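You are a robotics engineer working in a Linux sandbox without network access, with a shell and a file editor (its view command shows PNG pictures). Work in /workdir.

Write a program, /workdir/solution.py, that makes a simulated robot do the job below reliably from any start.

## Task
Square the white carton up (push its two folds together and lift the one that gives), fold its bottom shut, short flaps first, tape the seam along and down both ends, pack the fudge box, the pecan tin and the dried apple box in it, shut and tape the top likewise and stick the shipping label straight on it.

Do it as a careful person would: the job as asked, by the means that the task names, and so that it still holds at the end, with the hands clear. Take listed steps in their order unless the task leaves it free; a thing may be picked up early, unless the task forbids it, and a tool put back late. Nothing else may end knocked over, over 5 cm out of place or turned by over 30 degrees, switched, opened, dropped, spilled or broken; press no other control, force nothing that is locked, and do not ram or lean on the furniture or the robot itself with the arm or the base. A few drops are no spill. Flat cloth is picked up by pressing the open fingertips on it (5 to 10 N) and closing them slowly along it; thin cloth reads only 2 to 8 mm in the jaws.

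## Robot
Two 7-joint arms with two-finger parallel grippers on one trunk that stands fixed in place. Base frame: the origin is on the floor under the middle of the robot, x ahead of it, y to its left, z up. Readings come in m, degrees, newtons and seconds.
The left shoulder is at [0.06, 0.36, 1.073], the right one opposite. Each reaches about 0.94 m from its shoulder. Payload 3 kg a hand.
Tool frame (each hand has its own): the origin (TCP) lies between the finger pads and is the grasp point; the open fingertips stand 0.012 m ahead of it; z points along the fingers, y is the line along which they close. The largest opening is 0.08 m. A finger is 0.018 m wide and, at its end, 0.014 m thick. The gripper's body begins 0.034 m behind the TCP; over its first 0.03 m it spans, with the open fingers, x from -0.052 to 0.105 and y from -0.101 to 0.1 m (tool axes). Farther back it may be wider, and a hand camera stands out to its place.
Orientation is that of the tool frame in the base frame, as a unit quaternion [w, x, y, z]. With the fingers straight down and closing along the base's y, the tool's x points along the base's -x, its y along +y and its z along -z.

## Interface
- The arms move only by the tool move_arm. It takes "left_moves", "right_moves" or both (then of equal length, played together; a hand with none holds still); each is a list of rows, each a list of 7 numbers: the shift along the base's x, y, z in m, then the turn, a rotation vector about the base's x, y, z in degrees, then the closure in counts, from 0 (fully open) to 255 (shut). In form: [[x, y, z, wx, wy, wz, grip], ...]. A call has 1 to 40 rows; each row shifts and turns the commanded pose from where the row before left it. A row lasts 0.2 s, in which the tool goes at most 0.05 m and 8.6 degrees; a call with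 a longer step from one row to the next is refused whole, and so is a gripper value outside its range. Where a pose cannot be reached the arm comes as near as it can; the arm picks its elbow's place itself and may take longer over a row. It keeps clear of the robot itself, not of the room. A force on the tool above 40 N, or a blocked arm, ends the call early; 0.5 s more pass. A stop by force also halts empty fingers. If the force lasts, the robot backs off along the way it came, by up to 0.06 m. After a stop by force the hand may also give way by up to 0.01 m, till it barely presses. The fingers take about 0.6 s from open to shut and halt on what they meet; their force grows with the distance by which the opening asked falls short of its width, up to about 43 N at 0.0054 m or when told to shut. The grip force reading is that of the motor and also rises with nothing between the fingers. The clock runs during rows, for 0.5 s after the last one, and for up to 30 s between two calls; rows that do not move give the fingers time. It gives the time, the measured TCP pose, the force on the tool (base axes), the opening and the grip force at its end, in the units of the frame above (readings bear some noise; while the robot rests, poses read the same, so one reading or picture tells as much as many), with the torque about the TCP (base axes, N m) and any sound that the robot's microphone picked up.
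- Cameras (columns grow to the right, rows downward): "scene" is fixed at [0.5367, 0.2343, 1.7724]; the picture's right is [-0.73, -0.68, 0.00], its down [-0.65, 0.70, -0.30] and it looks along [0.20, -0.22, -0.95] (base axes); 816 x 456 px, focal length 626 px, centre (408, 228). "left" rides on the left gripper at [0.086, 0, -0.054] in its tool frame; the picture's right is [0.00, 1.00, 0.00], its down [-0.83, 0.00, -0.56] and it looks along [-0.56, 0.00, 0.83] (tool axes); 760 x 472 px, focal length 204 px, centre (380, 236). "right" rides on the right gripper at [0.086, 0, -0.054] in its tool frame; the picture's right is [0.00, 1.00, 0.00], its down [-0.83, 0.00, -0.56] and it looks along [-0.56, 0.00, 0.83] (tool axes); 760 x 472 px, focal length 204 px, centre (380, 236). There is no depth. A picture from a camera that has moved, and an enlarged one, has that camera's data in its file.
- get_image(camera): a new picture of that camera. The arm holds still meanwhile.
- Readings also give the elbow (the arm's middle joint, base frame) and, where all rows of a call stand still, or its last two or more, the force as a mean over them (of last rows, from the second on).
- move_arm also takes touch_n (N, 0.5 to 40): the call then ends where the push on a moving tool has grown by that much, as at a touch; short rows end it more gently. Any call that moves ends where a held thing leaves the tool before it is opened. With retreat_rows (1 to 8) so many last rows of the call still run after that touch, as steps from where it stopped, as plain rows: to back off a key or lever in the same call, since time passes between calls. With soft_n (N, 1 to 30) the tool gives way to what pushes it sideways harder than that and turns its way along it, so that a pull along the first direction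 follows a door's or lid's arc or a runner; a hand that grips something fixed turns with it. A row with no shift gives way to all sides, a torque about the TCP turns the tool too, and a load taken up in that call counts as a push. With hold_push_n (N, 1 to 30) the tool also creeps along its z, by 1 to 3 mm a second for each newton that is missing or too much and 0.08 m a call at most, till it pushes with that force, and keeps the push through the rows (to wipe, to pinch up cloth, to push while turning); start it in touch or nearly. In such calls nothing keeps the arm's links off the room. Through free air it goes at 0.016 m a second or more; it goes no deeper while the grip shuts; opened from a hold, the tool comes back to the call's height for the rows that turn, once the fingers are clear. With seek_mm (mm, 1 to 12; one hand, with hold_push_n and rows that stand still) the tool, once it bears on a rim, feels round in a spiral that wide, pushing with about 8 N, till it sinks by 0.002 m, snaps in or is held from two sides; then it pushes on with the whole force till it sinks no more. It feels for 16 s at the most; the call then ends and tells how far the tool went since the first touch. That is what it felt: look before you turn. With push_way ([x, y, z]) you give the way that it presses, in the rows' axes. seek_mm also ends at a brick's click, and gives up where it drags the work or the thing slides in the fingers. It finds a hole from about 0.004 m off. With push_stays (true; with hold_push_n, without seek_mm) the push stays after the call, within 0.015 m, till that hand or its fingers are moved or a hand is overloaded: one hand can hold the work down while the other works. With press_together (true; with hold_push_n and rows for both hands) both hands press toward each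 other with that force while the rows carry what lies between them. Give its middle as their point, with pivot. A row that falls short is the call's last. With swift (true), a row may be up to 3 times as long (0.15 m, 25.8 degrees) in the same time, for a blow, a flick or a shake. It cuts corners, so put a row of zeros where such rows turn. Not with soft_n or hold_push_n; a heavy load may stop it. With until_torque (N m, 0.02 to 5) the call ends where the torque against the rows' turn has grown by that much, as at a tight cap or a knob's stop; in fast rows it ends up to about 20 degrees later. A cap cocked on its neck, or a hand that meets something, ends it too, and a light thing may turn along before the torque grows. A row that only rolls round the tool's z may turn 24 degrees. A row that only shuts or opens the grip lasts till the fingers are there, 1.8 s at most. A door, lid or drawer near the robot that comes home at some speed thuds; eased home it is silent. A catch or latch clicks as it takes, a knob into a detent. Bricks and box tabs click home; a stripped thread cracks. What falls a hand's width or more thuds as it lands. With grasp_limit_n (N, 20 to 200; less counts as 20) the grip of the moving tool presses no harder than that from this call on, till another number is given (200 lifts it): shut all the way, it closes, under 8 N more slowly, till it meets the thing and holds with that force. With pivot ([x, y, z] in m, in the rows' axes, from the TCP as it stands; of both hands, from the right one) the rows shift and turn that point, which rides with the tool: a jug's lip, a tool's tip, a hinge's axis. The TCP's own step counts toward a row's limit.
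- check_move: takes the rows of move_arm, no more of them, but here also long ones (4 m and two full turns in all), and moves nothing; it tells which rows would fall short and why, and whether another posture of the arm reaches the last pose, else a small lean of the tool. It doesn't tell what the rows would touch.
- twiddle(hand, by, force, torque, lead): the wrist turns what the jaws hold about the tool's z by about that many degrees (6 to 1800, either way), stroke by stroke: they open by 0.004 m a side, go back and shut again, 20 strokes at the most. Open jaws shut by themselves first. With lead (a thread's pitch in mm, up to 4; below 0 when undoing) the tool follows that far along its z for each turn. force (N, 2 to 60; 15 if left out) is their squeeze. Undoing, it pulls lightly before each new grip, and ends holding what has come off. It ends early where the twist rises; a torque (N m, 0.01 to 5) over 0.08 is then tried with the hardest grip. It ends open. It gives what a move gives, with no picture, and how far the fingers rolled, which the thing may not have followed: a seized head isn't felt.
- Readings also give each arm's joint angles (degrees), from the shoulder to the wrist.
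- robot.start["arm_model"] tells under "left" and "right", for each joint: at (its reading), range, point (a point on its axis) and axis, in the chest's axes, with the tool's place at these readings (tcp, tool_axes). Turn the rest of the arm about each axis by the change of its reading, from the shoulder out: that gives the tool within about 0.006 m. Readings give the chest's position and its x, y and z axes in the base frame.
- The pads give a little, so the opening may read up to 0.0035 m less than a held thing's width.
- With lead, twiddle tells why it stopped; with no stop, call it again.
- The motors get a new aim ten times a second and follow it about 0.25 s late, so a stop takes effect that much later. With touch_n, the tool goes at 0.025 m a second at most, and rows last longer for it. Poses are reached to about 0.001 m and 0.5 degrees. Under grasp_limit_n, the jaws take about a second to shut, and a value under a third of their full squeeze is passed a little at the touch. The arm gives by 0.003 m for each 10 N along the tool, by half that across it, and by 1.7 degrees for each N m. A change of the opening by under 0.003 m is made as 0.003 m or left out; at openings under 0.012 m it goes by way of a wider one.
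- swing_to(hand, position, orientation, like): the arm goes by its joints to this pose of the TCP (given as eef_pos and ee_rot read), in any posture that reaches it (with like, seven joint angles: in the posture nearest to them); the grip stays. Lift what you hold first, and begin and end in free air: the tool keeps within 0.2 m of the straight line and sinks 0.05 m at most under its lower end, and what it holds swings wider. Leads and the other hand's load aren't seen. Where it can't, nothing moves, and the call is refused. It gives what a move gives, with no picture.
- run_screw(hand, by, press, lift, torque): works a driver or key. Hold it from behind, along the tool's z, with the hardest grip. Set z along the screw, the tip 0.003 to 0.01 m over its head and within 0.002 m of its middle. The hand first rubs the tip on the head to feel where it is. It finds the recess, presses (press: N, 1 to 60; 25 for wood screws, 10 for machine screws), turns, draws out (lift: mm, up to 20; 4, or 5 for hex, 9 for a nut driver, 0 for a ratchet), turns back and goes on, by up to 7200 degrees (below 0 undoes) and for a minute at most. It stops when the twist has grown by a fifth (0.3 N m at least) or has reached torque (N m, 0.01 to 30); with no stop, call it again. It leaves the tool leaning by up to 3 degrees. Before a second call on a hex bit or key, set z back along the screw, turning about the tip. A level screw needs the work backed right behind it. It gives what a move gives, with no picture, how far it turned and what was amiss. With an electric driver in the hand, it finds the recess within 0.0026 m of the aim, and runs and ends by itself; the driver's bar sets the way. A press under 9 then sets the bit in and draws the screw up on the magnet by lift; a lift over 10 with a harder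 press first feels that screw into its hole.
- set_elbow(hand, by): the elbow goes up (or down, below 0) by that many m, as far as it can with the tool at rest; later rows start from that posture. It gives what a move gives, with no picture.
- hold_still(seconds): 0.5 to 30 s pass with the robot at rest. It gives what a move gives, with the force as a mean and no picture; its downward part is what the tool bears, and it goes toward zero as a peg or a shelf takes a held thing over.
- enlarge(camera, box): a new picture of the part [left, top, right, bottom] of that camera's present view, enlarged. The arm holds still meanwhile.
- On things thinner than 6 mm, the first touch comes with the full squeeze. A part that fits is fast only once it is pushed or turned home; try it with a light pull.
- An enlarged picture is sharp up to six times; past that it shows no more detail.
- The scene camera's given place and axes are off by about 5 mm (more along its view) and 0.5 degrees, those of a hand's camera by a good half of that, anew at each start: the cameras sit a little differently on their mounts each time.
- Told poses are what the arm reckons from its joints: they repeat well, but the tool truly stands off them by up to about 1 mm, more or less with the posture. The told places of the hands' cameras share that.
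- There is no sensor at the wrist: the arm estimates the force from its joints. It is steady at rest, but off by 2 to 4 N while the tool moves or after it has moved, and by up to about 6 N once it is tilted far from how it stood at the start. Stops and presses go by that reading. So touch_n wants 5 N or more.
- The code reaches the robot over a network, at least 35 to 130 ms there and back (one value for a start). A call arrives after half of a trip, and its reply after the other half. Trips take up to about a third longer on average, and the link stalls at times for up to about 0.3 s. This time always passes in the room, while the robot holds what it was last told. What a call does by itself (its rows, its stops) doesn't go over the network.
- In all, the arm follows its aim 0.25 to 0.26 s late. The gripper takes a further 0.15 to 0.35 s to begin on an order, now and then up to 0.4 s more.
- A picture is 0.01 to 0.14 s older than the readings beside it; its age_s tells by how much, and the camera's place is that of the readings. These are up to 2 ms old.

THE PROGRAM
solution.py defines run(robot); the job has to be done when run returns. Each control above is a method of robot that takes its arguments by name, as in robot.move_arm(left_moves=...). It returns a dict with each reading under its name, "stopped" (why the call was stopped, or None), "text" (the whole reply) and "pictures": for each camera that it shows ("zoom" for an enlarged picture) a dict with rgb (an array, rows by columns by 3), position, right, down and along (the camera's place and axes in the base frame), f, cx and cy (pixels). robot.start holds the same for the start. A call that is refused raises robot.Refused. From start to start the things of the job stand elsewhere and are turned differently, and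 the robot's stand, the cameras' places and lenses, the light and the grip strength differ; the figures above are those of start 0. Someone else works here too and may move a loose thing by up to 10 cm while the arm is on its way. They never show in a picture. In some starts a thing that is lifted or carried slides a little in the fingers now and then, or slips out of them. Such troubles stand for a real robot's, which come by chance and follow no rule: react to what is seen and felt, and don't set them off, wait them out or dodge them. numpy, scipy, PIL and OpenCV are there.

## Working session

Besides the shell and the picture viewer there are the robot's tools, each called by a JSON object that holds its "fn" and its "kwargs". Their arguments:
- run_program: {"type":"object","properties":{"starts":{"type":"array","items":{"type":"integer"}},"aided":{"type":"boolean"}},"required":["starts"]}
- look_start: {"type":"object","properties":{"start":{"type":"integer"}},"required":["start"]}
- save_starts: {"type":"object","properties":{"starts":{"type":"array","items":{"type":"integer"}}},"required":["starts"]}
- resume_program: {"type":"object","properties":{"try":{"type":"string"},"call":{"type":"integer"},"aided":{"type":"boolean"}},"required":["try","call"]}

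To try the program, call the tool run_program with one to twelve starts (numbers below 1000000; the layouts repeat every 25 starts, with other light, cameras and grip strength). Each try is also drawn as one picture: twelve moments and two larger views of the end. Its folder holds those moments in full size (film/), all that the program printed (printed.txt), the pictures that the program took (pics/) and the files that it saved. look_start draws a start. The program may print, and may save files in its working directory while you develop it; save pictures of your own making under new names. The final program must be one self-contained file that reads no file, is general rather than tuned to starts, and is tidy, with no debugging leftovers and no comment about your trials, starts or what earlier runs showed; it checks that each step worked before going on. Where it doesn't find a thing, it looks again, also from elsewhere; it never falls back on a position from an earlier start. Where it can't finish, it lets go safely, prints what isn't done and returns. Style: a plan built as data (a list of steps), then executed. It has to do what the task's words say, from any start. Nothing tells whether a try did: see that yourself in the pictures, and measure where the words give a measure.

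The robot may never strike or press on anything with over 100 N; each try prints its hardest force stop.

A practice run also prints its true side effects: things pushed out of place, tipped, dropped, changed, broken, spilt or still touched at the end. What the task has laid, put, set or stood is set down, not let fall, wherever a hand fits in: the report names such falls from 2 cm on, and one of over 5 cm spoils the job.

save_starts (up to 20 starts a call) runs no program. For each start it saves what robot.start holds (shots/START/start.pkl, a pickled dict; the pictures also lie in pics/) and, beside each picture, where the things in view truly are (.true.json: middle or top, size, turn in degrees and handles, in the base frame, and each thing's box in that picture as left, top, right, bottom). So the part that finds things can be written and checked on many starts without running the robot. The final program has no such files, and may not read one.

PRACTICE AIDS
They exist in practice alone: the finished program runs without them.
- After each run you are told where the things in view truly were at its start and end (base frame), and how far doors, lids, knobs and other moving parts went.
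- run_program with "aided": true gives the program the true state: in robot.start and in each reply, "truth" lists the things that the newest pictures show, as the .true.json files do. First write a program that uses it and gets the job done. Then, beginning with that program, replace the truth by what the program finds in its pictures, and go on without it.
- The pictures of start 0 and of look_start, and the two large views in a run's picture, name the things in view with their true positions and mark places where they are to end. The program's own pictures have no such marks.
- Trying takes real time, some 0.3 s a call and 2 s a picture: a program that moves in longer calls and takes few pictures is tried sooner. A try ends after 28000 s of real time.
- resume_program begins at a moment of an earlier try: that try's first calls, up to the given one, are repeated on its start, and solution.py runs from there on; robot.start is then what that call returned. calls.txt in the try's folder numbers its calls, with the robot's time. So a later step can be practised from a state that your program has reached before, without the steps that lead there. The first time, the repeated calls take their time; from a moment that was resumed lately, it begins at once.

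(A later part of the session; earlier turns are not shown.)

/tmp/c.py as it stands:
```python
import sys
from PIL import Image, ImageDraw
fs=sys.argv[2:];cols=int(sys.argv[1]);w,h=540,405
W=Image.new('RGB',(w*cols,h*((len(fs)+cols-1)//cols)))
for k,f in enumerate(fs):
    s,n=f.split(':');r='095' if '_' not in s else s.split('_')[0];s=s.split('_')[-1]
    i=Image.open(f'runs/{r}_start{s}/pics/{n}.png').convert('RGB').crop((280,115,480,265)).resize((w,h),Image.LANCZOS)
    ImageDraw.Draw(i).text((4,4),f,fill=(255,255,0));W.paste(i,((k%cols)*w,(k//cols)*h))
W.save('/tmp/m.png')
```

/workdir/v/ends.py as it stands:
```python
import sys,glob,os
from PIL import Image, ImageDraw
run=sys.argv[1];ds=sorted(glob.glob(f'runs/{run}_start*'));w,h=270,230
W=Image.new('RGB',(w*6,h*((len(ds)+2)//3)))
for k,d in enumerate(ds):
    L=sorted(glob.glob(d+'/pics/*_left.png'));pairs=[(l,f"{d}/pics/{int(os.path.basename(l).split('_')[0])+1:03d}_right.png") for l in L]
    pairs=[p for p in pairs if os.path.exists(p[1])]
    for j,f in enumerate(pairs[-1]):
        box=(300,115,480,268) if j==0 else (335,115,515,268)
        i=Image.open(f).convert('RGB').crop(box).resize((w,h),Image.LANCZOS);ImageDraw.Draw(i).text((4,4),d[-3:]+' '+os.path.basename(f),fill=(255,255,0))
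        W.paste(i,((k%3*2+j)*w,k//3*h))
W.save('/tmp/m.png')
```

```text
The carton is packed, taped and labelled.

start 376: the program ran to its end; ended at 1180 s after 635 calls; force stops 0; side effects: none; picture: runs/096_start376/film.png
truly, at the start (base frame, m): fudge box middle [0.624, -0.191, 0.758], turned -143.0 degrees; white carton inside top [0.709, 0.248, 0.818], turned -92.0 degrees; pecan tin middle [0.819, -0.345, 0.771], turned 78.0 degrees; dried apple box middle [0.624, -0.34, 0.76], turned -170.0 degrees; shipping label middle [0.768, -0.2, 0.815], turned -109.0 degrees; white carton left bottom flap middle [0.67, 0.284, 0.748], turned to 0.0 degrees (shut 90.0, open 0.0); white carton front bottom flap middle [0.665, 0.249, 0.742], turned to 0.0 degrees (shut 90.0, open 0.0); white carton left wall middle [0.755, 0.282, 0.748], turned to 2.0 degrees (shut 90.0, open 0.0); label feeder middle [0.792, -0.209, 0.777], turned -109.0 degrees; white carton back bottom flap middle [0.66, 0.1, 0.751], turned to 0.0 degrees (shut 90.0, open 0.0); white carton left top flap middle [0.84, 0.279, 0.748], turned to 0.0 degrees (shut 90.0, open 0.0); white carton front top flap middle [0.842, 0.244, 0.742], turned to 0.0 degrees (shut 90.0, open 0.0); white carton back wall middle [0.749, 0.097, 0.751], turned to 178.0 degrees (shut 90.0, open 0.0); white carton right bottom flap middle [0.663, 0.064, 0.744], turned to -0.0 degrees (shut 90.0, open 0.0); white carton right wall middle [0.748, 0.061, 0.744], turned to 2.0 degrees (shut 90.0, open 0.0); blue tape gun middle [0.883, 0.47, 0.769], turned -20.0 degrees
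truly, at the end (base frame, m): white carton middle [0.732, 0.13, 0.792], turned -98.0 degrees; shipping label middle [0.628, 0.129, 0.845], turned -9.0 degrees; white carton right top flap middle [0.644, 0.065, 0.839], turned to 89.9 degrees (shut 90.0, open 0.0); white carton left top flap middle [0.668, 0.21, 0.839], turned to 89.9 degrees (shut 90.0, open 0.0); white carton right wall middle [0.64, 0.027, 0.792], turned to 87.4 degrees (shut 90.0, open 0.0); white carton left wall middle [0.672, 0.248, 0.792], turned to 87.4 degrees (shut 90.0, open 0.0); white carton back top flap middle [0.617, 0.14, 0.843], turned to 90.2 degrees (shut 90.0, open 0.0); white carton front top flap middle [0.694, 0.135, 0.843], turned to 90.2 degrees (shut 90.0, open 0.0); blue tape gun middle [0.883, 0.471, 0.769], turned -20.0 degrees; white carton back wall middle [0.579, 0.145, 0.792], turned to 92.6 degrees (shut 90.0, open 0.0); label feeder middle [0.792, -0.209, 0.777], turned -109.0 degrees; white carton back bottom flap middle [0.617, 0.14, 0.742], turned to 90.0 degrees (shut 90.0, open 0.0); white carton front bottom flap middle [0.694, 0.135, 0.742], turned to 90.0 degrees (shut 90.0, open 0.0)
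truly, parts that move: white carton left bottom flap turns from 90 (shut) to 0 (open) degrees: 0 at the start, 0 to 108.5 on the way, 89.7 at the end; white carton front bottom flap turns from 90 (shut) to 0 (open) degrees: 0 at the start, -3.7 to 90.3 on the way, 90 at the end; white carton left wall turns from 90 (shut) to 0 (open) degrees: 2 at the start, 2 to 94.4 on the way, 87.4 at the end; white carton back bottom flap turns from 90 (shut) to 0 (open) degrees: 0 at the start, -1.5 to 90.3 on the way, 90 at the end; white carton left top flap turns from 90 (shut) to 0 (open) degrees: 0 at the start, -127.2 to 101.3 on the way, 89.9 at the end; white carton front top flap turns from 90 (shut) to 0 (open) degrees: 0 at the start, -36.3 to 90.3 on the way, 90.2 at the end; white carton back wall turns from 90 (shut) to 0 (open) degrees: 178 at the start, 85.6 to 178 on the way, 92.6 at the end; white carton right bottom flap turns from 90 (shut) to 0 (open) degrees: -0 at the start, -0 to 105.8 on the way, 89.7 at the end
Could not tape one half of the bottom: a move was stopped (stopped in row 7 (left hand): the held thing left the tool; the commanded pose is now the measured one).
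Could not pack the fudge box: a move was stopped (stopped in row 3 (right hand): the held thing left the tool; the commanded pose is now the measured one).
Could not pack the pecan tin: a move was stopped (stopped in row 6 (right hand): the held thing left the tool; the commanded pose is now the measured one).
Could not fold the top's short flaps: the carton is not where it should be.
The carton is packed, taped and labelled.

start 378: the program ran to its end; ended at 1080 s after 578 calls; force stops 0; side effects: none; picture: runs/096_start378/film.png
truly, at the start (base frame, m): fudge box middle [0.703, -0.184, 0.758], turned -90.0 degrees; white carton inside top [0.608, 0.314, 0.818], turned -81.0 degrees; pecan tin middle [0.62, -0.035, 0.771], turned -77.0 degrees; dried apple box middle [0.596, -0.154, 0.76], turned 66.0 degrees; shipping label middle [0.79, -0.132, 0.815], turned -90.0 degrees; label feeder middle [0.816, -0.132, 0.777], turned -90.0 degrees; white carton left bottom flap middle [0.563, 0.342, 0.748], turned to 0.0 degrees (shut 90.0, open 0.0); white carton front bottom flap middle [0.565, 0.307, 0.742], turned to 0.0 degrees (shut 90.0, open 0.0); white carton left wall middle [0.647, 0.355, 0.748], turned to 2.0 degrees (shut 90.0, open 0.0); white carton back bottom flap middle [0.587, 0.159, 0.751], turned to 0.0 degrees (shut 90.0, open 0.0); white carton back wall middle [0.675, 0.172, 0.751], turned to 178.0 degrees (shut 90.0, open 0.0); white carton right bottom flap middle [0.596, 0.125, 0.744], turned to -0.0 degrees (shut 90.0, open 0.0); white carton right wall middle [0.68, 0.137, 0.744], turned to 2.0 degrees (shut 90.0, open 0.0); white carton left top flap middle [0.731, 0.368, 0.748], turned to 0.0 degrees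 (shut 90.0, open 0.0); white carton front top flap middle [0.74, 0.334, 0.742], turned to 0.0 degrees (shut 90.0, open 0.0); white carton right top flap middle [0.764, 0.15, 0.744], turned to -0.0 degrees (shut 90.0, open 0.0)
truly, at the end (base frame, m): white carton middle [0.715, 0.119, 0.792], turned -96.0 degrees; shipping label middle [0.609, 0.117, 0.845], turned -6.0 degrees; white carton left top flap middle [0.648, 0.2, 0.839], turned to 89.9 degrees (shut 90.0, open 0.0); white carton right top flap middle [0.631, 0.054, 0.839], turned to 89.9 degrees (shut 90.0, open 0.0); white carton left wall middle [0.651, 0.238, 0.792], turned to 89.3 degrees (shut 90.0, open 0.0); white carton right wall middle [0.627, 0.016, 0.792], turned to 89.3 degrees (shut 90.0, open 0.0); white carton front top flap middle [0.678, 0.124, 0.843], turned to 90.2 degrees (shut 90.0, open 0.0); white carton back top flap middle [0.601, 0.131, 0.843], turned to 90.2 degrees (shut 90.0, open 0.0); white carton back wall middle [0.563, 0.135, 0.792], turned to 90.7 degrees (shut 90.0, open 0.0); leaflet middle [0.983, 0.249, 0.873], turned -78.0 degrees; label feeder middle [0.816, -0.132, 0.777], turned -90.0 degrees; blue tape gun middle [0.761, 0.648, 0.769], turned -22.0 degrees
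truly, parts that move: white carton left bottom flap turns from 90 (shut) to 0 (open) degrees: 0 at the start, 0 to 109.8 on the way, 89.7 at the end; white carton front bottom flap turns from 90 (shut) to 0 (open) degrees: 0 at the start, -3.5 to 90.3 on the way, 90 at the end; white carton left wall turns from 90 (shut) to 0 (open) degrees: 2 at the start, 2 to 94.2 on the way, 89.3 at the end; white carton back bottom flap turns from 90 (shut) to 0 (open) degrees: 0 at the start, -6.1 to 90.3 on the way, 90 at the end; white carton back wall turns from 90 (shut) to 0 (open) degrees: 178 at the start, 85.8 to 178 on the way, 90.7 at the end; white carton right bottom flap turns from 90 (shut) to 0 (open) degrees: -0 at the start, -0 to 107.1 on the way, 89.7 at the end; white carton right wall turns from 90 (shut) to 0 (open) degrees: 2 at the start, 2 to 94.2 on the way, 89.3 at the end; white carton left top flap turns from 90 (shut) to 0 (open) degrees: 0 at the start, -125.5 to 101 on the way, 89.9 at the end
Could not pack the fudge box: a move was stopped (stopped in row 4 (right hand): the held thing left the tool; the commanded pose is now the measured one).
The carton is packed, taped and labelled.

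start 379: the program ran to its end; ended at 1079 s after 580 calls; force stops 0; side effects: none; picture: runs/096_start379/film.png
truly, at the start (base frame, m): fudge box middle [0.615, -0.163, 0.758], turned -93.0 degrees; white carton inside top [0.717, 0.188, 0.818], turned -97.0 degrees; pecan tin middle [0.81, -0.303, 0.771], turned -7.0 degrees; dried apple box middle [0.56, -0.269, 0.76], turned 176.0 degrees; shipping label middle [0.822, -0.202, 0.815], turned -97.0 degrees; label feeder middle [0.848, -0.205, 0.777], turned -97.0 degrees; white carton left bottom flap middle [0.681, 0.227, 0.748], turned to 0.0 degrees (shut 90.0, open 0.0); white carton front bottom flap middle [0.673, 0.193, 0.742], turned to 0.0 degrees (shut 90.0, open 0.0); white carton left wall middle [0.766, 0.218, 0.748], turned to 2.0 degrees (shut 90.0, open 0.0); white carton right bottom flap middle [0.656, 0.009, 0.744], turned to -0.0 degrees (shut 90.0, open 0.0); white carton right wall middle [0.74, -0.001, 0.744], turned to 2.0 degrees (shut 90.0, open 0.0); white carton back bottom flap middle [0.656, 0.044, 0.751], turned to 0.0 degrees (shut 90.0, open 0.0); white carton back wall middle [0.744, 0.034, 0.751], turned to 178.0 degrees (shut 90.0, open 0.0)
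truly, at the end (base frame, m): white carton middle [0.75, 0.114, 0.792], turned -92.0 degrees; shipping label middle [0.646, 0.101, 0.845], turned -3.0 degrees; white carton right top flap middle [0.668, 0.041, 0.839], turned to 89.9 degrees (shut 90.0, open 0.0); white carton left top flap middle [0.678, 0.188, 0.839], turned to 89.9 degrees (shut 90.0, open 0.0); white carton right wall middle [0.668, 0.003, 0.792], turned to 87.4 degrees (shut 90.0, open 0.0); white carton left wall middle [0.678, 0.226, 0.792], turned to 87.4 degrees (shut 90.0, open 0.0); white carton back top flap middle [0.634, 0.113, 0.843], turned to 90.2 degrees (shut 90.0, open 0.0); blue tape gun middle [0.824, 0.49, 0.769], turned -11.0 degrees; white carton front top flap middle [0.712, 0.116, 0.843], turned to 90.2 degrees (shut 90.0, open 0.0); white carton back wall middle [0.596, 0.114, 0.792], turned to 92.6 degrees (shut 90.0, open 0.0); label feeder middle [0.848, -0.205, 0.777], turned -97.0 degrees; white carton back bottom flap middle [0.634, 0.113, 0.742], turned to 90.0 degrees (shut 90.0, open 0.0)
truly, parts that move: white carton left bottom flap turns from 90 (shut) to 0 (open) degrees: 0 at the start, 0 to 107.6 on the way, 89.7 at the end; white carton front bottom flap turns from 90 (shut) to 0 (open) degrees: 0 at the start, -3.9 to 90.3 on the way, 90 at the end; white carton left wall turns from 90 (shut) to 0 (open) degrees: 2 at the start, 2 to 92.8 on the way, 87.4 at the end; white carton right bottom flap turns from 90 (shut) to 0 (open) degrees: -0 at the start, -0 to 107.9 on the way, 89.7 at the end; white carton right wall turns from 90 (shut) to 0 (open) degrees: 2 at the start, 2 to 87.7 on the way, 87.4 at the end; white carton back bottom flap turns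 from 90 (shut) to 0 (open) degrees: 0 at the start, -1.2 to 90.3 on the way, 90 at the end; white carton back wall turns from 90 (shut) to 0 (open) degrees: 178 at the start, 87.2 to 178 on the way, 92.6 at the end; white carton left top flap turns from 90 (shut) to 0 (open) degrees: 0 at the start, -126.5 to 101.3 on the way, 89.9 at the end
Could not tape one half of the top: a move was stopped (stopped in row 9 (left hand): the held thing left the tool; the commanded pose is now the measured one).
The carton is packed, taped and labelled.

start 380: the program ran to its end; ended at 1102 s after 570 calls; force stops 0; side effects: none; picture: runs/096_start380/film.png
truly, at the start (base frame, m): fudge box middle [0.596, -0.203, 0.758], turned 36.0 degrees; white carton inside top [0.717, 0.199, 0.818], turned -96.0 degrees; pecan tin middle [0.799, -0.164, 0.771], turned -176.0 degrees; dried apple box middle [0.595, -0.376, 0.76], turned -44.0 degrees; shipping label middle [0.806, -0.283, 0.815], turned -96.0 degrees; white carton front bottom flap middle [0.673, 0.204, 0.742], turned to 0.0 degrees (shut 90.0, open 0.0); white carton left bottom flap middle [0.68, 0.238, 0.748], turned to 0.0 degrees (shut 90.0, open 0.0); white carton back bottom flap middle [0.657, 0.055, 0.751], turned to 0.0 degrees (shut 90.0, open 0.0); white carton right bottom flap middle [0.658, 0.019, 0.744], turned to -0.0 degrees (shut 90.0, open 0.0); white carton left wall middle [0.765, 0.229, 0.748], turned to 2.0 degrees (shut 90.0, open 0.0); white carton back wall middle [0.746, 0.045, 0.751], turned to 178.0 degrees (shut 90.0, open 0.0); white carton right wall middle [0.742, 0.01, 0.744], turned to 2.0 degrees (shut 90.0, open 0.0); white carton left top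 flap middle [0.849, 0.22, 0.748], turned to 0.0 degrees (shut 90.0, open 0.0); white carton front top flap middle [0.85, 0.185, 0.742], turned to 0.0 degrees (shut 90.0, open 0.0); white carton back top flap middle [0.834, 0.036, 0.751], turned to 0.0 degrees (shut 90.0, open 0.0); blue tape gun middle [0.805, 0.41, 0.769], turned -11.0 degrees
truly, at the end (base frame, m): white carton middle [0.749, 0.123, 0.792], turned -91.0 degrees; shipping label middle [0.646, 0.105, 0.845], turned -1.0 degrees; white carton right top flap middle [0.669, 0.047, 0.839], turned to 89.9 degrees (shut 90.0, open 0.0); white carton left top flap middle [0.675, 0.194, 0.839], turned to 89.9 degrees (shut 90.0, open 0.0); white carton right wall middle [0.67, 0.009, 0.792], turned to 87.4 degrees (shut 90.0, open 0.0); white carton left wall middle [0.674, 0.233, 0.792], turned to 87.4 degrees (shut 90.0, open 0.0); blue tape gun middle [0.802, 0.41, 0.769], turned -12.0 degrees; white carton back top flap middle [0.634, 0.118, 0.843], turned to 90.2 degrees (shut 90.0, open 0.0); white carton front top flap middle [0.711, 0.123, 0.843], turned to 90.2 degrees (shut 90.0, open 0.0); white carton back wall middle [0.596, 0.119, 0.792], turned to 92.6 degrees (shut 90.0, open 0.0); label feeder middle [0.832, -0.285, 0.777], turned -96.0 degrees; white carton front bottom flap middle [0.711, 0.123, 0.742], turned to 90.0 degrees (shut 90.0, open 0.0)
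truly, parts that move: white carton front bottom flap turns from 90 (shut) to 0 (open) degrees: 0 at the start, -2.8 to 90.3 on the way, 90 at the end; white carton left bottom flap turns from 90 (shut) to 0 (open) degrees: 0 at the start, 0 to 107 on the way, 89.7 at the end; white carton back bottom flap turns from 90 (shut) to 0 (open) degrees: 0 at the start, -1.1 to 90.3 on the way, 90 at the end; white carton right bottom flap turns from 90 (shut) to 0 (open) degrees: -0 at the start, -0 to 105.3 on the way, 89.7 at the end; white carton left wall turns from 90 (shut) to 0 (open) degrees: 2 at the start, 2 to 94.9 on the way, 87.4 at the end; white carton back wall turns from 90 (shut) to 0 (open) degrees: 178 at the start, 85.1 to 178 on the way, 92.6 at the end; white carton right wall turns from 90 (shut) to 0 (open) degrees: 2 at the start, 2 to 94.9 on the way, 87.4 at the end; white carton left top flap turns from 90 (shut) to 0 (open) degrees: 0 at the start, -126.5 to 101 on the way, 89.9 at the end
Could not tape one half of the top: a move was stopped (stopped in row 5 (left hand): the held thing left the tool; the commanded pose is now the measured one).
The carton is packed, taped and labelled.

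start 381: the program ran to its end; ended at 1190 s after 602 calls; force stops 0; side effects: none; picture: runs/096_start381/film.png
truly, at the start (base frame, m): fudge box middle [0.694, -0.095, 0.758], turned -122.0 degrees; white carton inside top [0.597, 0.328, 0.818], turned -61.0 degrees; pecan tin middle [0.701, 0.02, 0.771], turned -169.0 degrees; dried apple box middle [0.828, -0.119, 0.76], turned 141.0 degrees; shipping label middle [0.856, 0.036, 0.815], turned -61.0 degrees; white carton left bottom flap middle [0.545, 0.338, 0.748], turned to 0.0 degrees (shut 90.0, open 0.0); white carton front bottom flap middle [0.559, 0.306, 0.742], turned to 0.0 degrees (shut 90.0, open 0.0); white carton left wall middle [0.619, 0.38, 0.748], turned to 2.0 degrees (shut 90.0, open 0.0); white carton back bottom flap middle [0.632, 0.175, 0.751], turned to 0.0 degrees (shut 90.0, open 0.0); label feeder middle [0.879, 0.049, 0.777], turned -61.0 degrees; white carton back wall middle [0.71, 0.219, 0.751], turned to 178.0 degrees (shut 90.0, open 0.0); white carton left top flap middle [0.693, 0.422, 0.748], turned to 0.0 degrees (shut 90.0, open 0.0); white carton front top flap middle [0.713, 0.393, 0.742], turned to 0.0 degrees (shut 90.0, open 0.0)
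truly, at the end (base frame, m): white carton middle [0.741, 0.194, 0.792], turned -91.0 degrees; shipping label middle [0.638, 0.174, 0.845], turned -1.0 degrees; white carton left top flap middle [0.667, 0.266, 0.839], turned to 89.9 degrees (shut 90.0, open 0.0); white carton right top flap middle [0.661, 0.119, 0.839], turned to 89.9 degrees (shut 90.0, open 0.0); white carton left wall middle [0.666, 0.304, 0.792], turned to 87.4 degrees (shut 90.0, open 0.0); white carton right wall middle [0.661, 0.081, 0.792], turned to 87.4 degrees (shut 90.0, open 0.0); white carton back top flap middle [0.625, 0.19, 0.843], turned to 90.2 degrees (shut 90.0, open 0.0); white carton front top flap middle [0.703, 0.195, 0.843], turned to 90.2 degrees (shut 90.0, open 0.0); blue tape gun middle [0.707, 0.618, 0.769], turned 9.0 degrees; white carton back wall middle [0.587, 0.191, 0.792], turned to 92.6 degrees (shut 90.0, open 0.0); white carton back bottom flap middle [0.625, 0.19, 0.742], turned to 90.0 degrees (shut 90.0, open 0.0); white carton front bottom flap middle [0.703, 0.195, 0.742], turned to 90.0 degrees (shut 90.0, open 0.0); leaflet middle [1.049, 0.373, 0.873], turned -79.0 degrees; label feeder middle [0.879, 0.049, 0.777], turned -61.0 degrees
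truly, parts that move: white carton left bottom flap turns from 90 (shut) to 0 (open) degrees: 0 at the start, 0 to 108.4 on the way, 89.7 at the end; white carton front bottom flap turns from 90 (shut) to 0 (open) degrees: 0 at the start, -3.2 to 90.3 on the way, 90 at the end; white carton left wall turns from 90 (shut) to 0 (open) degrees: 2 at the start, 2 to 94.3 on the way, 87.4 at the end; white carton back bottom flap turns from 90 (shut) to 0 (open) degrees: 0 at the start, -3 to 90.3 on the way, 90 at the end; white carton back wall turns from 90 (shut) to 0 (open) degrees: 178 at the start, 85.7 to 178 on the way, 92.6 at the end; white carton left top flap turns from 90 (shut) to 0 (open) degrees: 0 at the start, -126.7 to 101 on the way, 89.9 at the end; white carton front top flap turns from 90 (shut) to 0 (open) degrees: 0 at the start, -40.7 to 90.3 on the way, 90.2 at the end; white carton back top flap turns from 90 (shut) to 0 (open) degrees: 0 at the start, -17.1 to 90.3 on the way, 90.2 at the end
Could not make room: the carton does not slide to where there is room.
The carton is packed, taped and labelled.

start 382: the program ran to its end; ended at 1070 s after 540 calls; force stops 0; side effects: none; picture: runs/096_start382/film.png
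truly, at the start (base frame, m): fudge box middle [0.704, -0.075, 0.758], turned -59.0 degrees; white carton inside top [0.648, 0.241, 0.818], turned -85.0 degrees; pecan tin middle [0.902, 0.202, 0.771], turned -104.0 degrees; dried apple box middle [0.696, -0.199, 0.76], turned -162.0 degrees; shipping label middle [0.849, -0.073, 0.815], turned -120.0 degrees; white carton left bottom flap middle [0.605, 0.272, 0.748], turned to 0.0 degrees (shut 90.0, open 0.0); white carton front bottom flap middle [0.604, 0.237, 0.742], turned to 0.0 degrees (shut 90.0, open 0.0); white carton back bottom flap middle [0.618, 0.087, 0.751], turned to 0.0 degrees (shut 90.0, open 0.0); white carton left wall middle [0.689, 0.28, 0.748], turned to 2.0 degrees (shut 90.0, open 0.0); white carton back wall middle [0.707, 0.096, 0.751], turned to 178.0 degrees (shut 90.0, open 0.0); label feeder middle [0.872, -0.086, 0.777], turned -120.0 degrees; white carton back top flap middle [0.795, 0.104, 0.751], turned to 0.0 degrees (shut 90.0, open 0.0); white carton left top flap middle [0.774, 0.288, 0.748], turned to 0.0 degrees (shut 90.0, open 0.0); white carton front top flap middle [0.781, 0.253, 0.742], turned to 0.0 degrees (shut 90.0, open 0.0)
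truly, at the end (base frame, m): white carton middle [0.717, 0.207, 0.792], turned -90.0 degrees; shipping label middle [0.613, 0.191, 0.845], turned -1.0 degrees; white carton left top flap middle [0.642, 0.277, 0.839], turned to 89.9 degrees (shut 90.0, open 0.0); white carton right top flap middle [0.639, 0.13, 0.839], turned to 89.9 degrees (shut 90.0, open 0.0); white carton left wall middle [0.64, 0.315, 0.792], turned to 87.4 degrees (shut 90.0, open 0.0); white carton right wall middle [0.64, 0.092, 0.792], turned to 87.4 degrees (shut 90.0, open 0.0); blue tape gun middle [0.74, 0.563, 0.769], turned -25.0 degrees; white carton front top flap middle [0.679, 0.207, 0.843], turned to 90.2 degrees (shut 90.0, open 0.0); white carton back top flap middle [0.601, 0.2, 0.843], turned to 90.2 degrees (shut 90.0, open 0.0); white carton back wall middle [0.563, 0.2, 0.792], turned to 92.6 degrees (shut 90.0, open 0.0); label feeder middle [0.872, -0.086, 0.777], turned -120.0 degrees
truly, parts that move: white carton left bottom flap turns from 90 (shut) to 0 (open) degrees: 0 at the start, 0 to 108.5 on the way, 89.7 at the end; white carton front bottom flap turns from 90 (shut) to 0 (open) degrees: 0 at the start, -3.6 to 90.3 on the way, 90 at the end; white carton back bottom flap turns from 90 (shut) to 0 (open) degrees: 0 at the start, -1.7 to 90.3 on the way, 90 at the end; white carton left wall turns from 90 (shut) to 0 (open) degrees: 2 at the start, 2 to 93.7 on the way, 87.4 at the end; white carton back wall turns from 90 (shut) to 0 (open) degrees: 178 at the start, 86.3 to 178 on the way, 92.6 at the end; white carton back top flap turns from 90 (shut) to 0 (open) degrees: 0 at the start, -22.7 to 90.3 on the way, 90.2 at the end; white carton left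 top flap turns from 90 (shut) to 0 (open) degrees: 0 at the start, -126.3 to 101.2 on the way, 89.9 at the end; white carton front top flap turns from 90 (shut) to 0 (open) degrees: 0 at the start, -36 to 90.3 on the way, 90.2 at the end
The carton is packed, taped and labelled.

start 383: the program ran to its end; ended at 1118 s after 549 calls; force stops 0; side effects: none; picture: runs/096_start383/film.png
truly, at the start (base frame, m): fudge box middle [0.796, -0.383, 0.758], turned -105.0 degrees; white carton inside top [0.64, 0.161, 0.818], turned -84.0 degrees; pecan tin middle [0.655, -0.159, 0.771], turned -134.0 degrees; dried apple box middle [0.663, -0.307, 0.76], turned -121.0 degrees; shipping label middle [0.794, -0.209, 0.815], turned -72.0 degrees; white carton left bottom flap middle [0.596, 0.192, 0.748], turned to 0.0 degrees (shut 90.0, open 0.0); white carton front bottom flap middle [0.596, 0.156, 0.742], turned to 0.0 degrees (shut 90.0, open 0.0); white carton left wall middle [0.681, 0.201, 0.748], turned to 2.0 degrees (shut 90.0, open 0.0); white carton back bottom flap middle [0.612, 0.007, 0.751], turned to 0.0 degrees (shut 90.0, open 0.0); white carton right bottom flap middle [0.62, -0.027, 0.744], turned to -0.0 degrees (shut 90.0, open 0.0); white carton back wall middle [0.7, 0.017, 0.751], turned to 178.0 degrees (shut 90.0, open 0.0); label feeder middle [0.819, -0.201, 0.777], turned -72.0 degrees; white carton left top flap middle [0.765, 0.21, 0.748], turned to 0.0 degrees (shut 90.0, open 0.0); white carton front top flap middle [0.773, 0.175, 0.742], turned to 0.0 degrees (shut 90.0, open 0.0); white carton right wall middle [0.704, -0.018, 0.744], turned to 2.0 degrees (shut 90.0, open 0.0); white carton back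 top flap middle [0.789, 0.026, 0.751], turned to 0.0 degrees (shut 90.0, open 0.0)
truly, at the end (base frame, m): white carton middle [0.735, 0.129, 0.792], turned -93.0 degrees; shipping label middle [0.63, 0.116, 0.845], turned -2.0 degrees; white carton right top flap middle [0.653, 0.056, 0.839], turned to 89.9 degrees (shut 90.0, open 0.0); white carton left top flap middle [0.663, 0.203, 0.839], turned to 89.9 degrees (shut 90.0, open 0.0); white carton right wall middle [0.653, 0.018, 0.792], turned to 87.4 degrees (shut 90.0, open 0.0); white carton left wall middle [0.663, 0.241, 0.792], turned to 87.4 degrees (shut 90.0, open 0.0); white carton back top flap middle [0.619, 0.128, 0.843], turned to 90.2 degrees (shut 90.0, open 0.0); white carton front top flap middle [0.697, 0.131, 0.843], turned to 90.2 degrees (shut 90.0, open 0.0); blue tape gun middle [0.842, 0.498, 0.769], turned -5.0 degrees; white carton back wall middle [0.581, 0.13, 0.792], turned to 92.6 degrees (shut 90.0, open 0.0); label feeder middle [0.819, -0.201, 0.777], turned -72.0 degrees; white carton front bottom flap middle [0.697, 0.131, 0.742], turned to 90.0 degrees (shut 90.0, open 0.0); leaflet middle [0.988, 0.175, 0.873], turned -93.0 degrees
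truly, parts that move: white carton left bottom flap turns from 90 (shut) to 0 (open) degrees: 0 at the start, 0 to 110.8 on the way, 89.7 at the end; white carton front bottom flap turns from 90 (shut) to 0 (open) degrees: 0 at the start, -3.1 to 90.3 on the way, 90 at the end; white carton left wall turns from 90 (shut) to 0 (open) degrees: 2 at the start, 2 to 93.4 on the way, 87.4 at the end; white carton back bottom flap turns from 90 (shut) to 0 (open) degrees: 0 at the start, -1.3 to 90.3 on the way, 90 at the end; white carton right bottom flap turns from 90 (shut) to 0 (open) degrees: -0 at the start, -0 to 107 on the way, 89.7 at the end; white carton back wall turns from 90 (shut) to 0 (open) degrees: 178 at the start, 86.6 to 178 on the way, 92.6 at the end; white carton left top flap turns from 90 (shut) to 0 (open) degrees: 0 at the start, -127.2 to 101.3 on the way, 89.9 at the end; white carton front top flap turns from 90 (shut) to 0 (open) degrees: 0 at the start, -36.1 to 90.3 on the way, 90.2 at the end
The carton is packed, taped and labelled.

start 384: the program ran to its end; ended at 986 s after 505 calls; force stops 0; side effects: none; picture: runs/096_start384/film.png
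truly, at the start (base frame, m): fudge box middle [0.588, -0.221, 0.758], turned -84.0 degrees; white carton inside top [0.715, 0.224, 0.818], turned -105.0 degrees; pecan tin middle [0.805, -0.27, 0.771], turned 52.0 degrees; dried apple box middle [0.698, -0.265, 0.76], turned -170.0 degrees; shipping label middle [0.834, -0.15, 0.815], turned -89.0 degrees; white carton left bottom flap middle [0.685, 0.268, 0.748], turned to 0.0 degrees (shut 90.0, open 0.0); white carton front bottom flap middle [0.672, 0.235, 0.742], turned to 0.0 degrees (shut 90.0, open 0.0); white carton back bottom flap middle [0.634, 0.09, 0.751], turned to 0.0 degrees (shut 90.0, open 0.0); white carton left wall middle [0.767, 0.247, 0.748], turned to 2.0 degrees (shut 90.0, open 0.0); white carton right bottom flap middle [0.629, 0.055, 0.744], turned to -0.0 degrees (shut 90.0, open 0.0); white carton back wall middle [0.72, 0.068, 0.751], turned to 178.0 degrees (shut 90.0, open 0.0); white carton right wall middle [0.711, 0.033, 0.744], turned to 2.0 degrees (shut 90.0, open 0.0); white carton left top flap middle [0.849, 0.225, 0.748], turned to 0.0 degrees (shut 90.0, open 0.0); label feeder middle [0.86, -0.15, 0.777], turned -89.0 degrees; white carton front top flap middle [0.844, 0.19, 0.742], turned to 0.0 degrees (shut 90.0, open 0.0); blue tape gun middle [0.747, 0.537, 0.769], turned -4.0 degrees
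truly, at the end (base frame, m): white carton middle [0.766, 0.122, 0.792], turned -93.0 degrees; shipping label middle [0.659, 0.111, 0.845], turned -3.0 degrees; white carton left top flap middle [0.695, 0.196, 0.839], turned to 89.9 degrees (shut 90.0, open 0.0); white carton right top flap middle [0.683, 0.049, 0.839], turned to 89.9 degrees (shut 90.0, open 0.0); white carton left wall middle [0.695, 0.234, 0.792], turned to 87.4 degrees (shut 90.0, open 0.0); white carton right wall middle [0.683, 0.011, 0.792], turned to 87.4 degrees (shut 90.0, open 0.0); white carton back top flap middle [0.65, 0.122, 0.843], turned to 90.2 degrees (shut 90.0, open 0.0); blue tape gun middle [0.748, 0.536, 0.769], turned -4.0 degrees; white carton front top flap middle [0.728, 0.124, 0.843], turned to 90.2 degrees (shut 90.0, open 0.0); white carton back wall middle [0.612, 0.124, 0.792], turned to 92.6 degrees (shut 90.0, open 0.0); label feeder middle [0.86, -0.15, 0.777], turned -89.0 degrees; white carton back bottom flap middle [0.65, 0.122, 0.742], turned to 90.0 degrees (shut 90.0, open 0.0); white carton front bottom flap middle [0.728, 0.124, 0.742], turned to 90.0 degrees (shut 90.0, open 0.0)
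truly, parts that move: white carton left bottom flap turns from 90 (shut) to 0 (open) degrees: 0 at the start, 0 to 108.2 on the way, 89.7 at the end; white carton front bottom flap turns from 90 (shut) to 0 (open) degrees: 0 at the start, -3.1 to 90.3 on the way, 90 at the end; white carton back bottom flap turns from 90 (shut) to 0 (open) degrees: 0 at the start, -1.2 to 90.3 on the way, 90 at the end; white carton left wall turns from 90 (shut) to 0 (open) degrees: 2 at the start, 2 to 94.3 on the way, 87.4 at the end; white carton right bottom flap turns from 90 (shut) to 0 (open) degrees: -0 at the start, -0 to 106.8 on the way, 89.7 at the end; white carton back wall turns from 90 (shut) to 0 (open) degrees: 178 at the start, 85.7 to 178 on the way, 92.6 at the end; white carton right wall turns from 90 (shut) to 0 (open) degrees: 2 at the start, 2 to 94.3 on the way, 87.4 at the end; white carton left top flap turns from 90 (shut) to 0 (open) degrees: 0 at the start, -126.9 to 101 on the way, 89.9 at the end
The carton is packed, taped and labelled.

start 386: the program ran to its end; ended at 1102 s after 560 calls; force stops 0; side effects: none; picture: runs/096_start386/film.png
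truly, at the start (base frame, m): fudge box middle [0.7, -0.147, 0.758], turned -40.0 degrees; white carton inside top [0.729, 0.366, 0.818], turned -104.0 degrees; pecan tin middle [0.871, 0.015, 0.771], turned -132.0 degrees; dried apple box middle [0.774, -0.266, 0.76], turned -175.0 degrees; shipping label middle [0.924, -0.132, 0.815], turned -98.0 degrees; white carton back bottom flap middle [0.65, 0.231, 0.751], turned to 0.0 degrees (shut 90.0, open 0.0); white carton right bottom flap middle [0.645, 0.196, 0.744], turned to -0.0 degrees (shut 90.0, open 0.0); white carton front bottom flap middle [0.686, 0.377, 0.742], turned to 0.0 degrees (shut 90.0, open 0.0); white carton left bottom flap middle [0.698, 0.41, 0.748], turned to 0.0 degrees (shut 90.0, open 0.0); white carton back wall middle [0.736, 0.21, 0.751], turned to 178.0 degrees (shut 90.0, open 0.0); white carton right wall middle [0.728, 0.175, 0.744], turned to 2.0 degrees (shut 90.0, open 0.0); white carton left wall middle [0.781, 0.389, 0.748], turned to 2.0 degrees (shut 90.0, open 0.0); white carton back top flap middle [0.823, 0.188, 0.751], turned to 0.0 degrees (shut 90.0, open 0.0); label feeder middle [0.95, -0.136, 0.777], turned -98.0 degrees; white carton right top flap middle [0.81, 0.155, 0.744], turned to -0.0 degrees (shut 90.0, open 0.0); white carton front top flap middle [0.859, 0.334, 0.742], turned to 0.0 degrees (shut 90.0, open 0.0)
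truly, at the end (base frame, m): white carton middle [0.78, 0.052, 0.792], turned -93.0 degrees; shipping label middle [0.676, 0.04, 0.845], turned -4.0 degrees; white carton right top flap middle [0.697, -0.021, 0.839], turned to 89.9 degrees (shut 90.0, open 0.0); white carton left top flap middle [0.709, 0.126, 0.839], turned to 89.9 degrees (shut 90.0, open 0.0); white carton right wall middle [0.696, -0.059, 0.792], turned to 87.4 degrees (shut 90.0, open 0.0); white carton left wall middle [0.709, 0.164, 0.792], turned to 87.4 degrees (shut 90.0, open 0.0); white carton back top flap middle [0.664, 0.052, 0.843], turned to 90.2 degrees (shut 90.0, open 0.0); white carton front top flap middle [0.741, 0.054, 0.843], turned to 90.2 degrees (shut 90.0, open 0.0); white carton back wall middle [0.626, 0.054, 0.792], turned to 92.6 degrees (shut 90.0, open 0.0); white carton back bottom flap middle [0.664, 0.052, 0.742], turned to 90.0 degrees (shut 90.0, open 0.0); white carton front bottom flap middle [0.741, 0.054, 0.742], turned to 90.0 degrees (shut 90.0, open 0.0); blue tape gun middle [0.866, 0.56, 0.769], turned 1.0 degrees; label feeder middle [0.95, -0.136, 0.777], turned -98.0 degrees; leaflet middle [1.099, 0.171, 0.873], turned -96.0 degrees
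truly, parts that move: white carton back bottom flap turns from 90 (shut) to 0 (open) degrees: 0 at the start, -1.3 to 90.3 on the way, 90 at the end; white carton right bottom flap turns from 90 (shut) to 0 (open) degrees: -0 at the start, -0 to 107.4 on the way, 89.7 at the end; white carton front bottom flap turns from 90 (shut) to 0 (open) degrees: 0 at the start, -4.5 to 90.3 on the way, 90 at the end; white carton left bottom flap turns from 90 (shut) to 0 (open) degrees: 0 at the start, 0 to 107.7 on the way, 89.7 at the end; white carton back wall turns from 90 (shut) to 0 (open) degrees: 178 at the start, 86.6 to 178 on the way, 92.6 at the end; white carton right wall turns from 90 (shut) to 0 (open) degrees: 2 at the start, 2 to 93.4 on the way, 87.4 at the end; white carton left wall turns from 90 (shut) to 0 (open) degrees: 2 at the start, 2 to 93.4 on the way, 87.4 at the end; white carton back top flap turns from 90 (shut) to 0 (open) degrees: 0 at the start, -17.3 to 90.3 on the way, 90.2 at the end
The carton is packed, taped and labelled.
```

```bash
cd /workdir && python3 v/ends.py 096 && cp /tmp/m.png /tmp/ends.png && python3 v/mids.py 096 && cp /tmp/m.png /tmp/mids.png; for d in runs/09[56]_start*; do echo "${d##*start} gun:$(grep -c 'tape.*left the tool' $d/printed.txt) goods:$(grep -v 'Could not tape' $d/printed.txt | grep -c 'left the tool')"; done | grep -v "gun:0 goods:0"; cmp solution.py dev/final_095.py && echo same
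```

```text
365 gun:2 goods:0
371 gun:2 goods:0
372 gun:1 goods:0
377 gun:1 goods:0
373 gun:3 goods:0
376 gun:1 goods:2
378 gun:0 goods:1
379 gun:1 goods:0
380 gun:1 goods:0
same
```

View /tmp/ends.png

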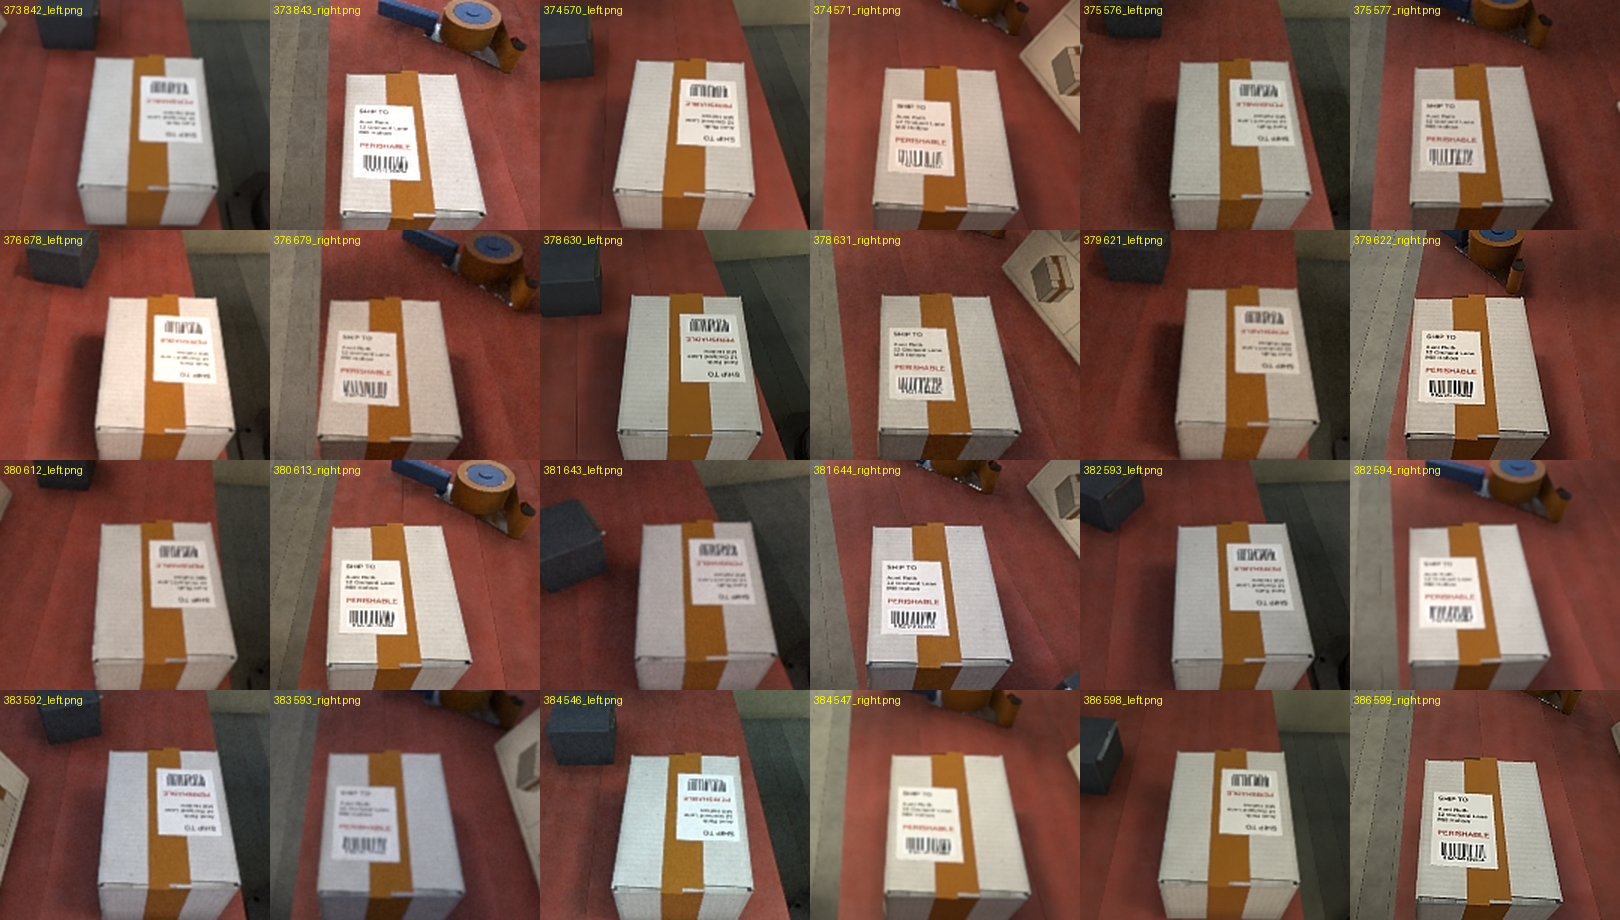

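View /tmp/mids.png

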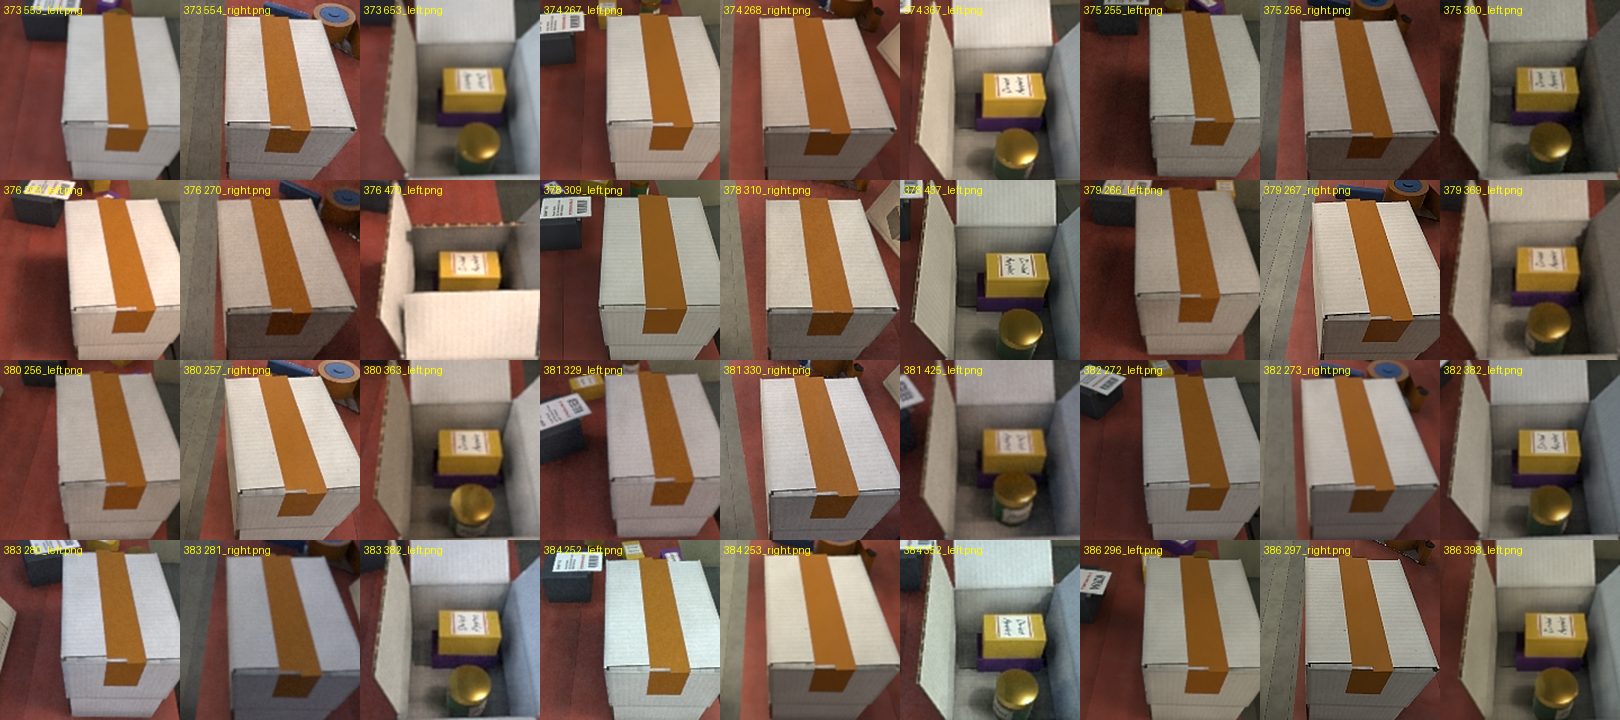

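```bash
cd /workdir && f=$(ls runs/096_start376/pics | grep "left.png" | awk -F_ '$1>425 && $1<462' | sed 's/.png//; s/^/376:/' | head -3); echo $f; python3 /tmp/c.py 3 $f; python3 -m py_compile solution.py && python3 v/unused.py | cut -c1-60; grep -n -i "truth\|open(\|pickle\|debug\|trial\|layout\|CFG" solution.py; cmp solution.py runs/096_start386/solution.py && echo "file = the one tried"
```

```text
376:442_left 376:450_left
2188 156 ['def footprint(points):', 'chart = np.maximum(char
file = the one triedTraceback (most recent call last):
  File "/tmp/c.py", line 7, in <module>
    i=Image.open(f'runs/{r}_start{s}/pics/{n}.png').convert('RGB').crop((280,115,480,265)).resize((w,h),Image.LANCZOS)
      ~~~~~~~~~~^^^^^^^^^^^^^^^^^^^^^^^^^^^^^^^^^^^
    fp = builtins.open(filename, "rb")
FileNotFoundError: [Errno 2] No such file or directory: 'runs/095_start376/pics/442_left.png'
```

View /tmp/m.png

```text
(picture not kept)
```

```bash
cd /workdir && python3 /tmp/c.py 1 096_376:442_left
```

```text
(no output)
```

View /tmp/m.png

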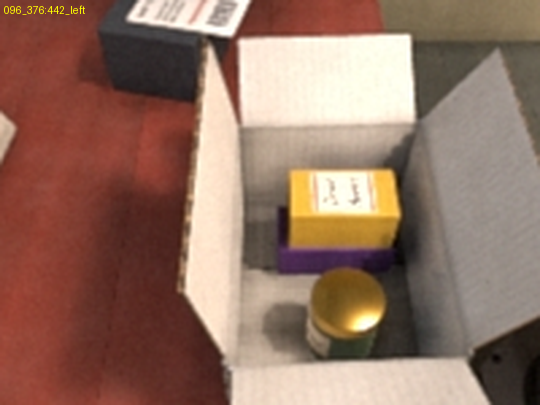

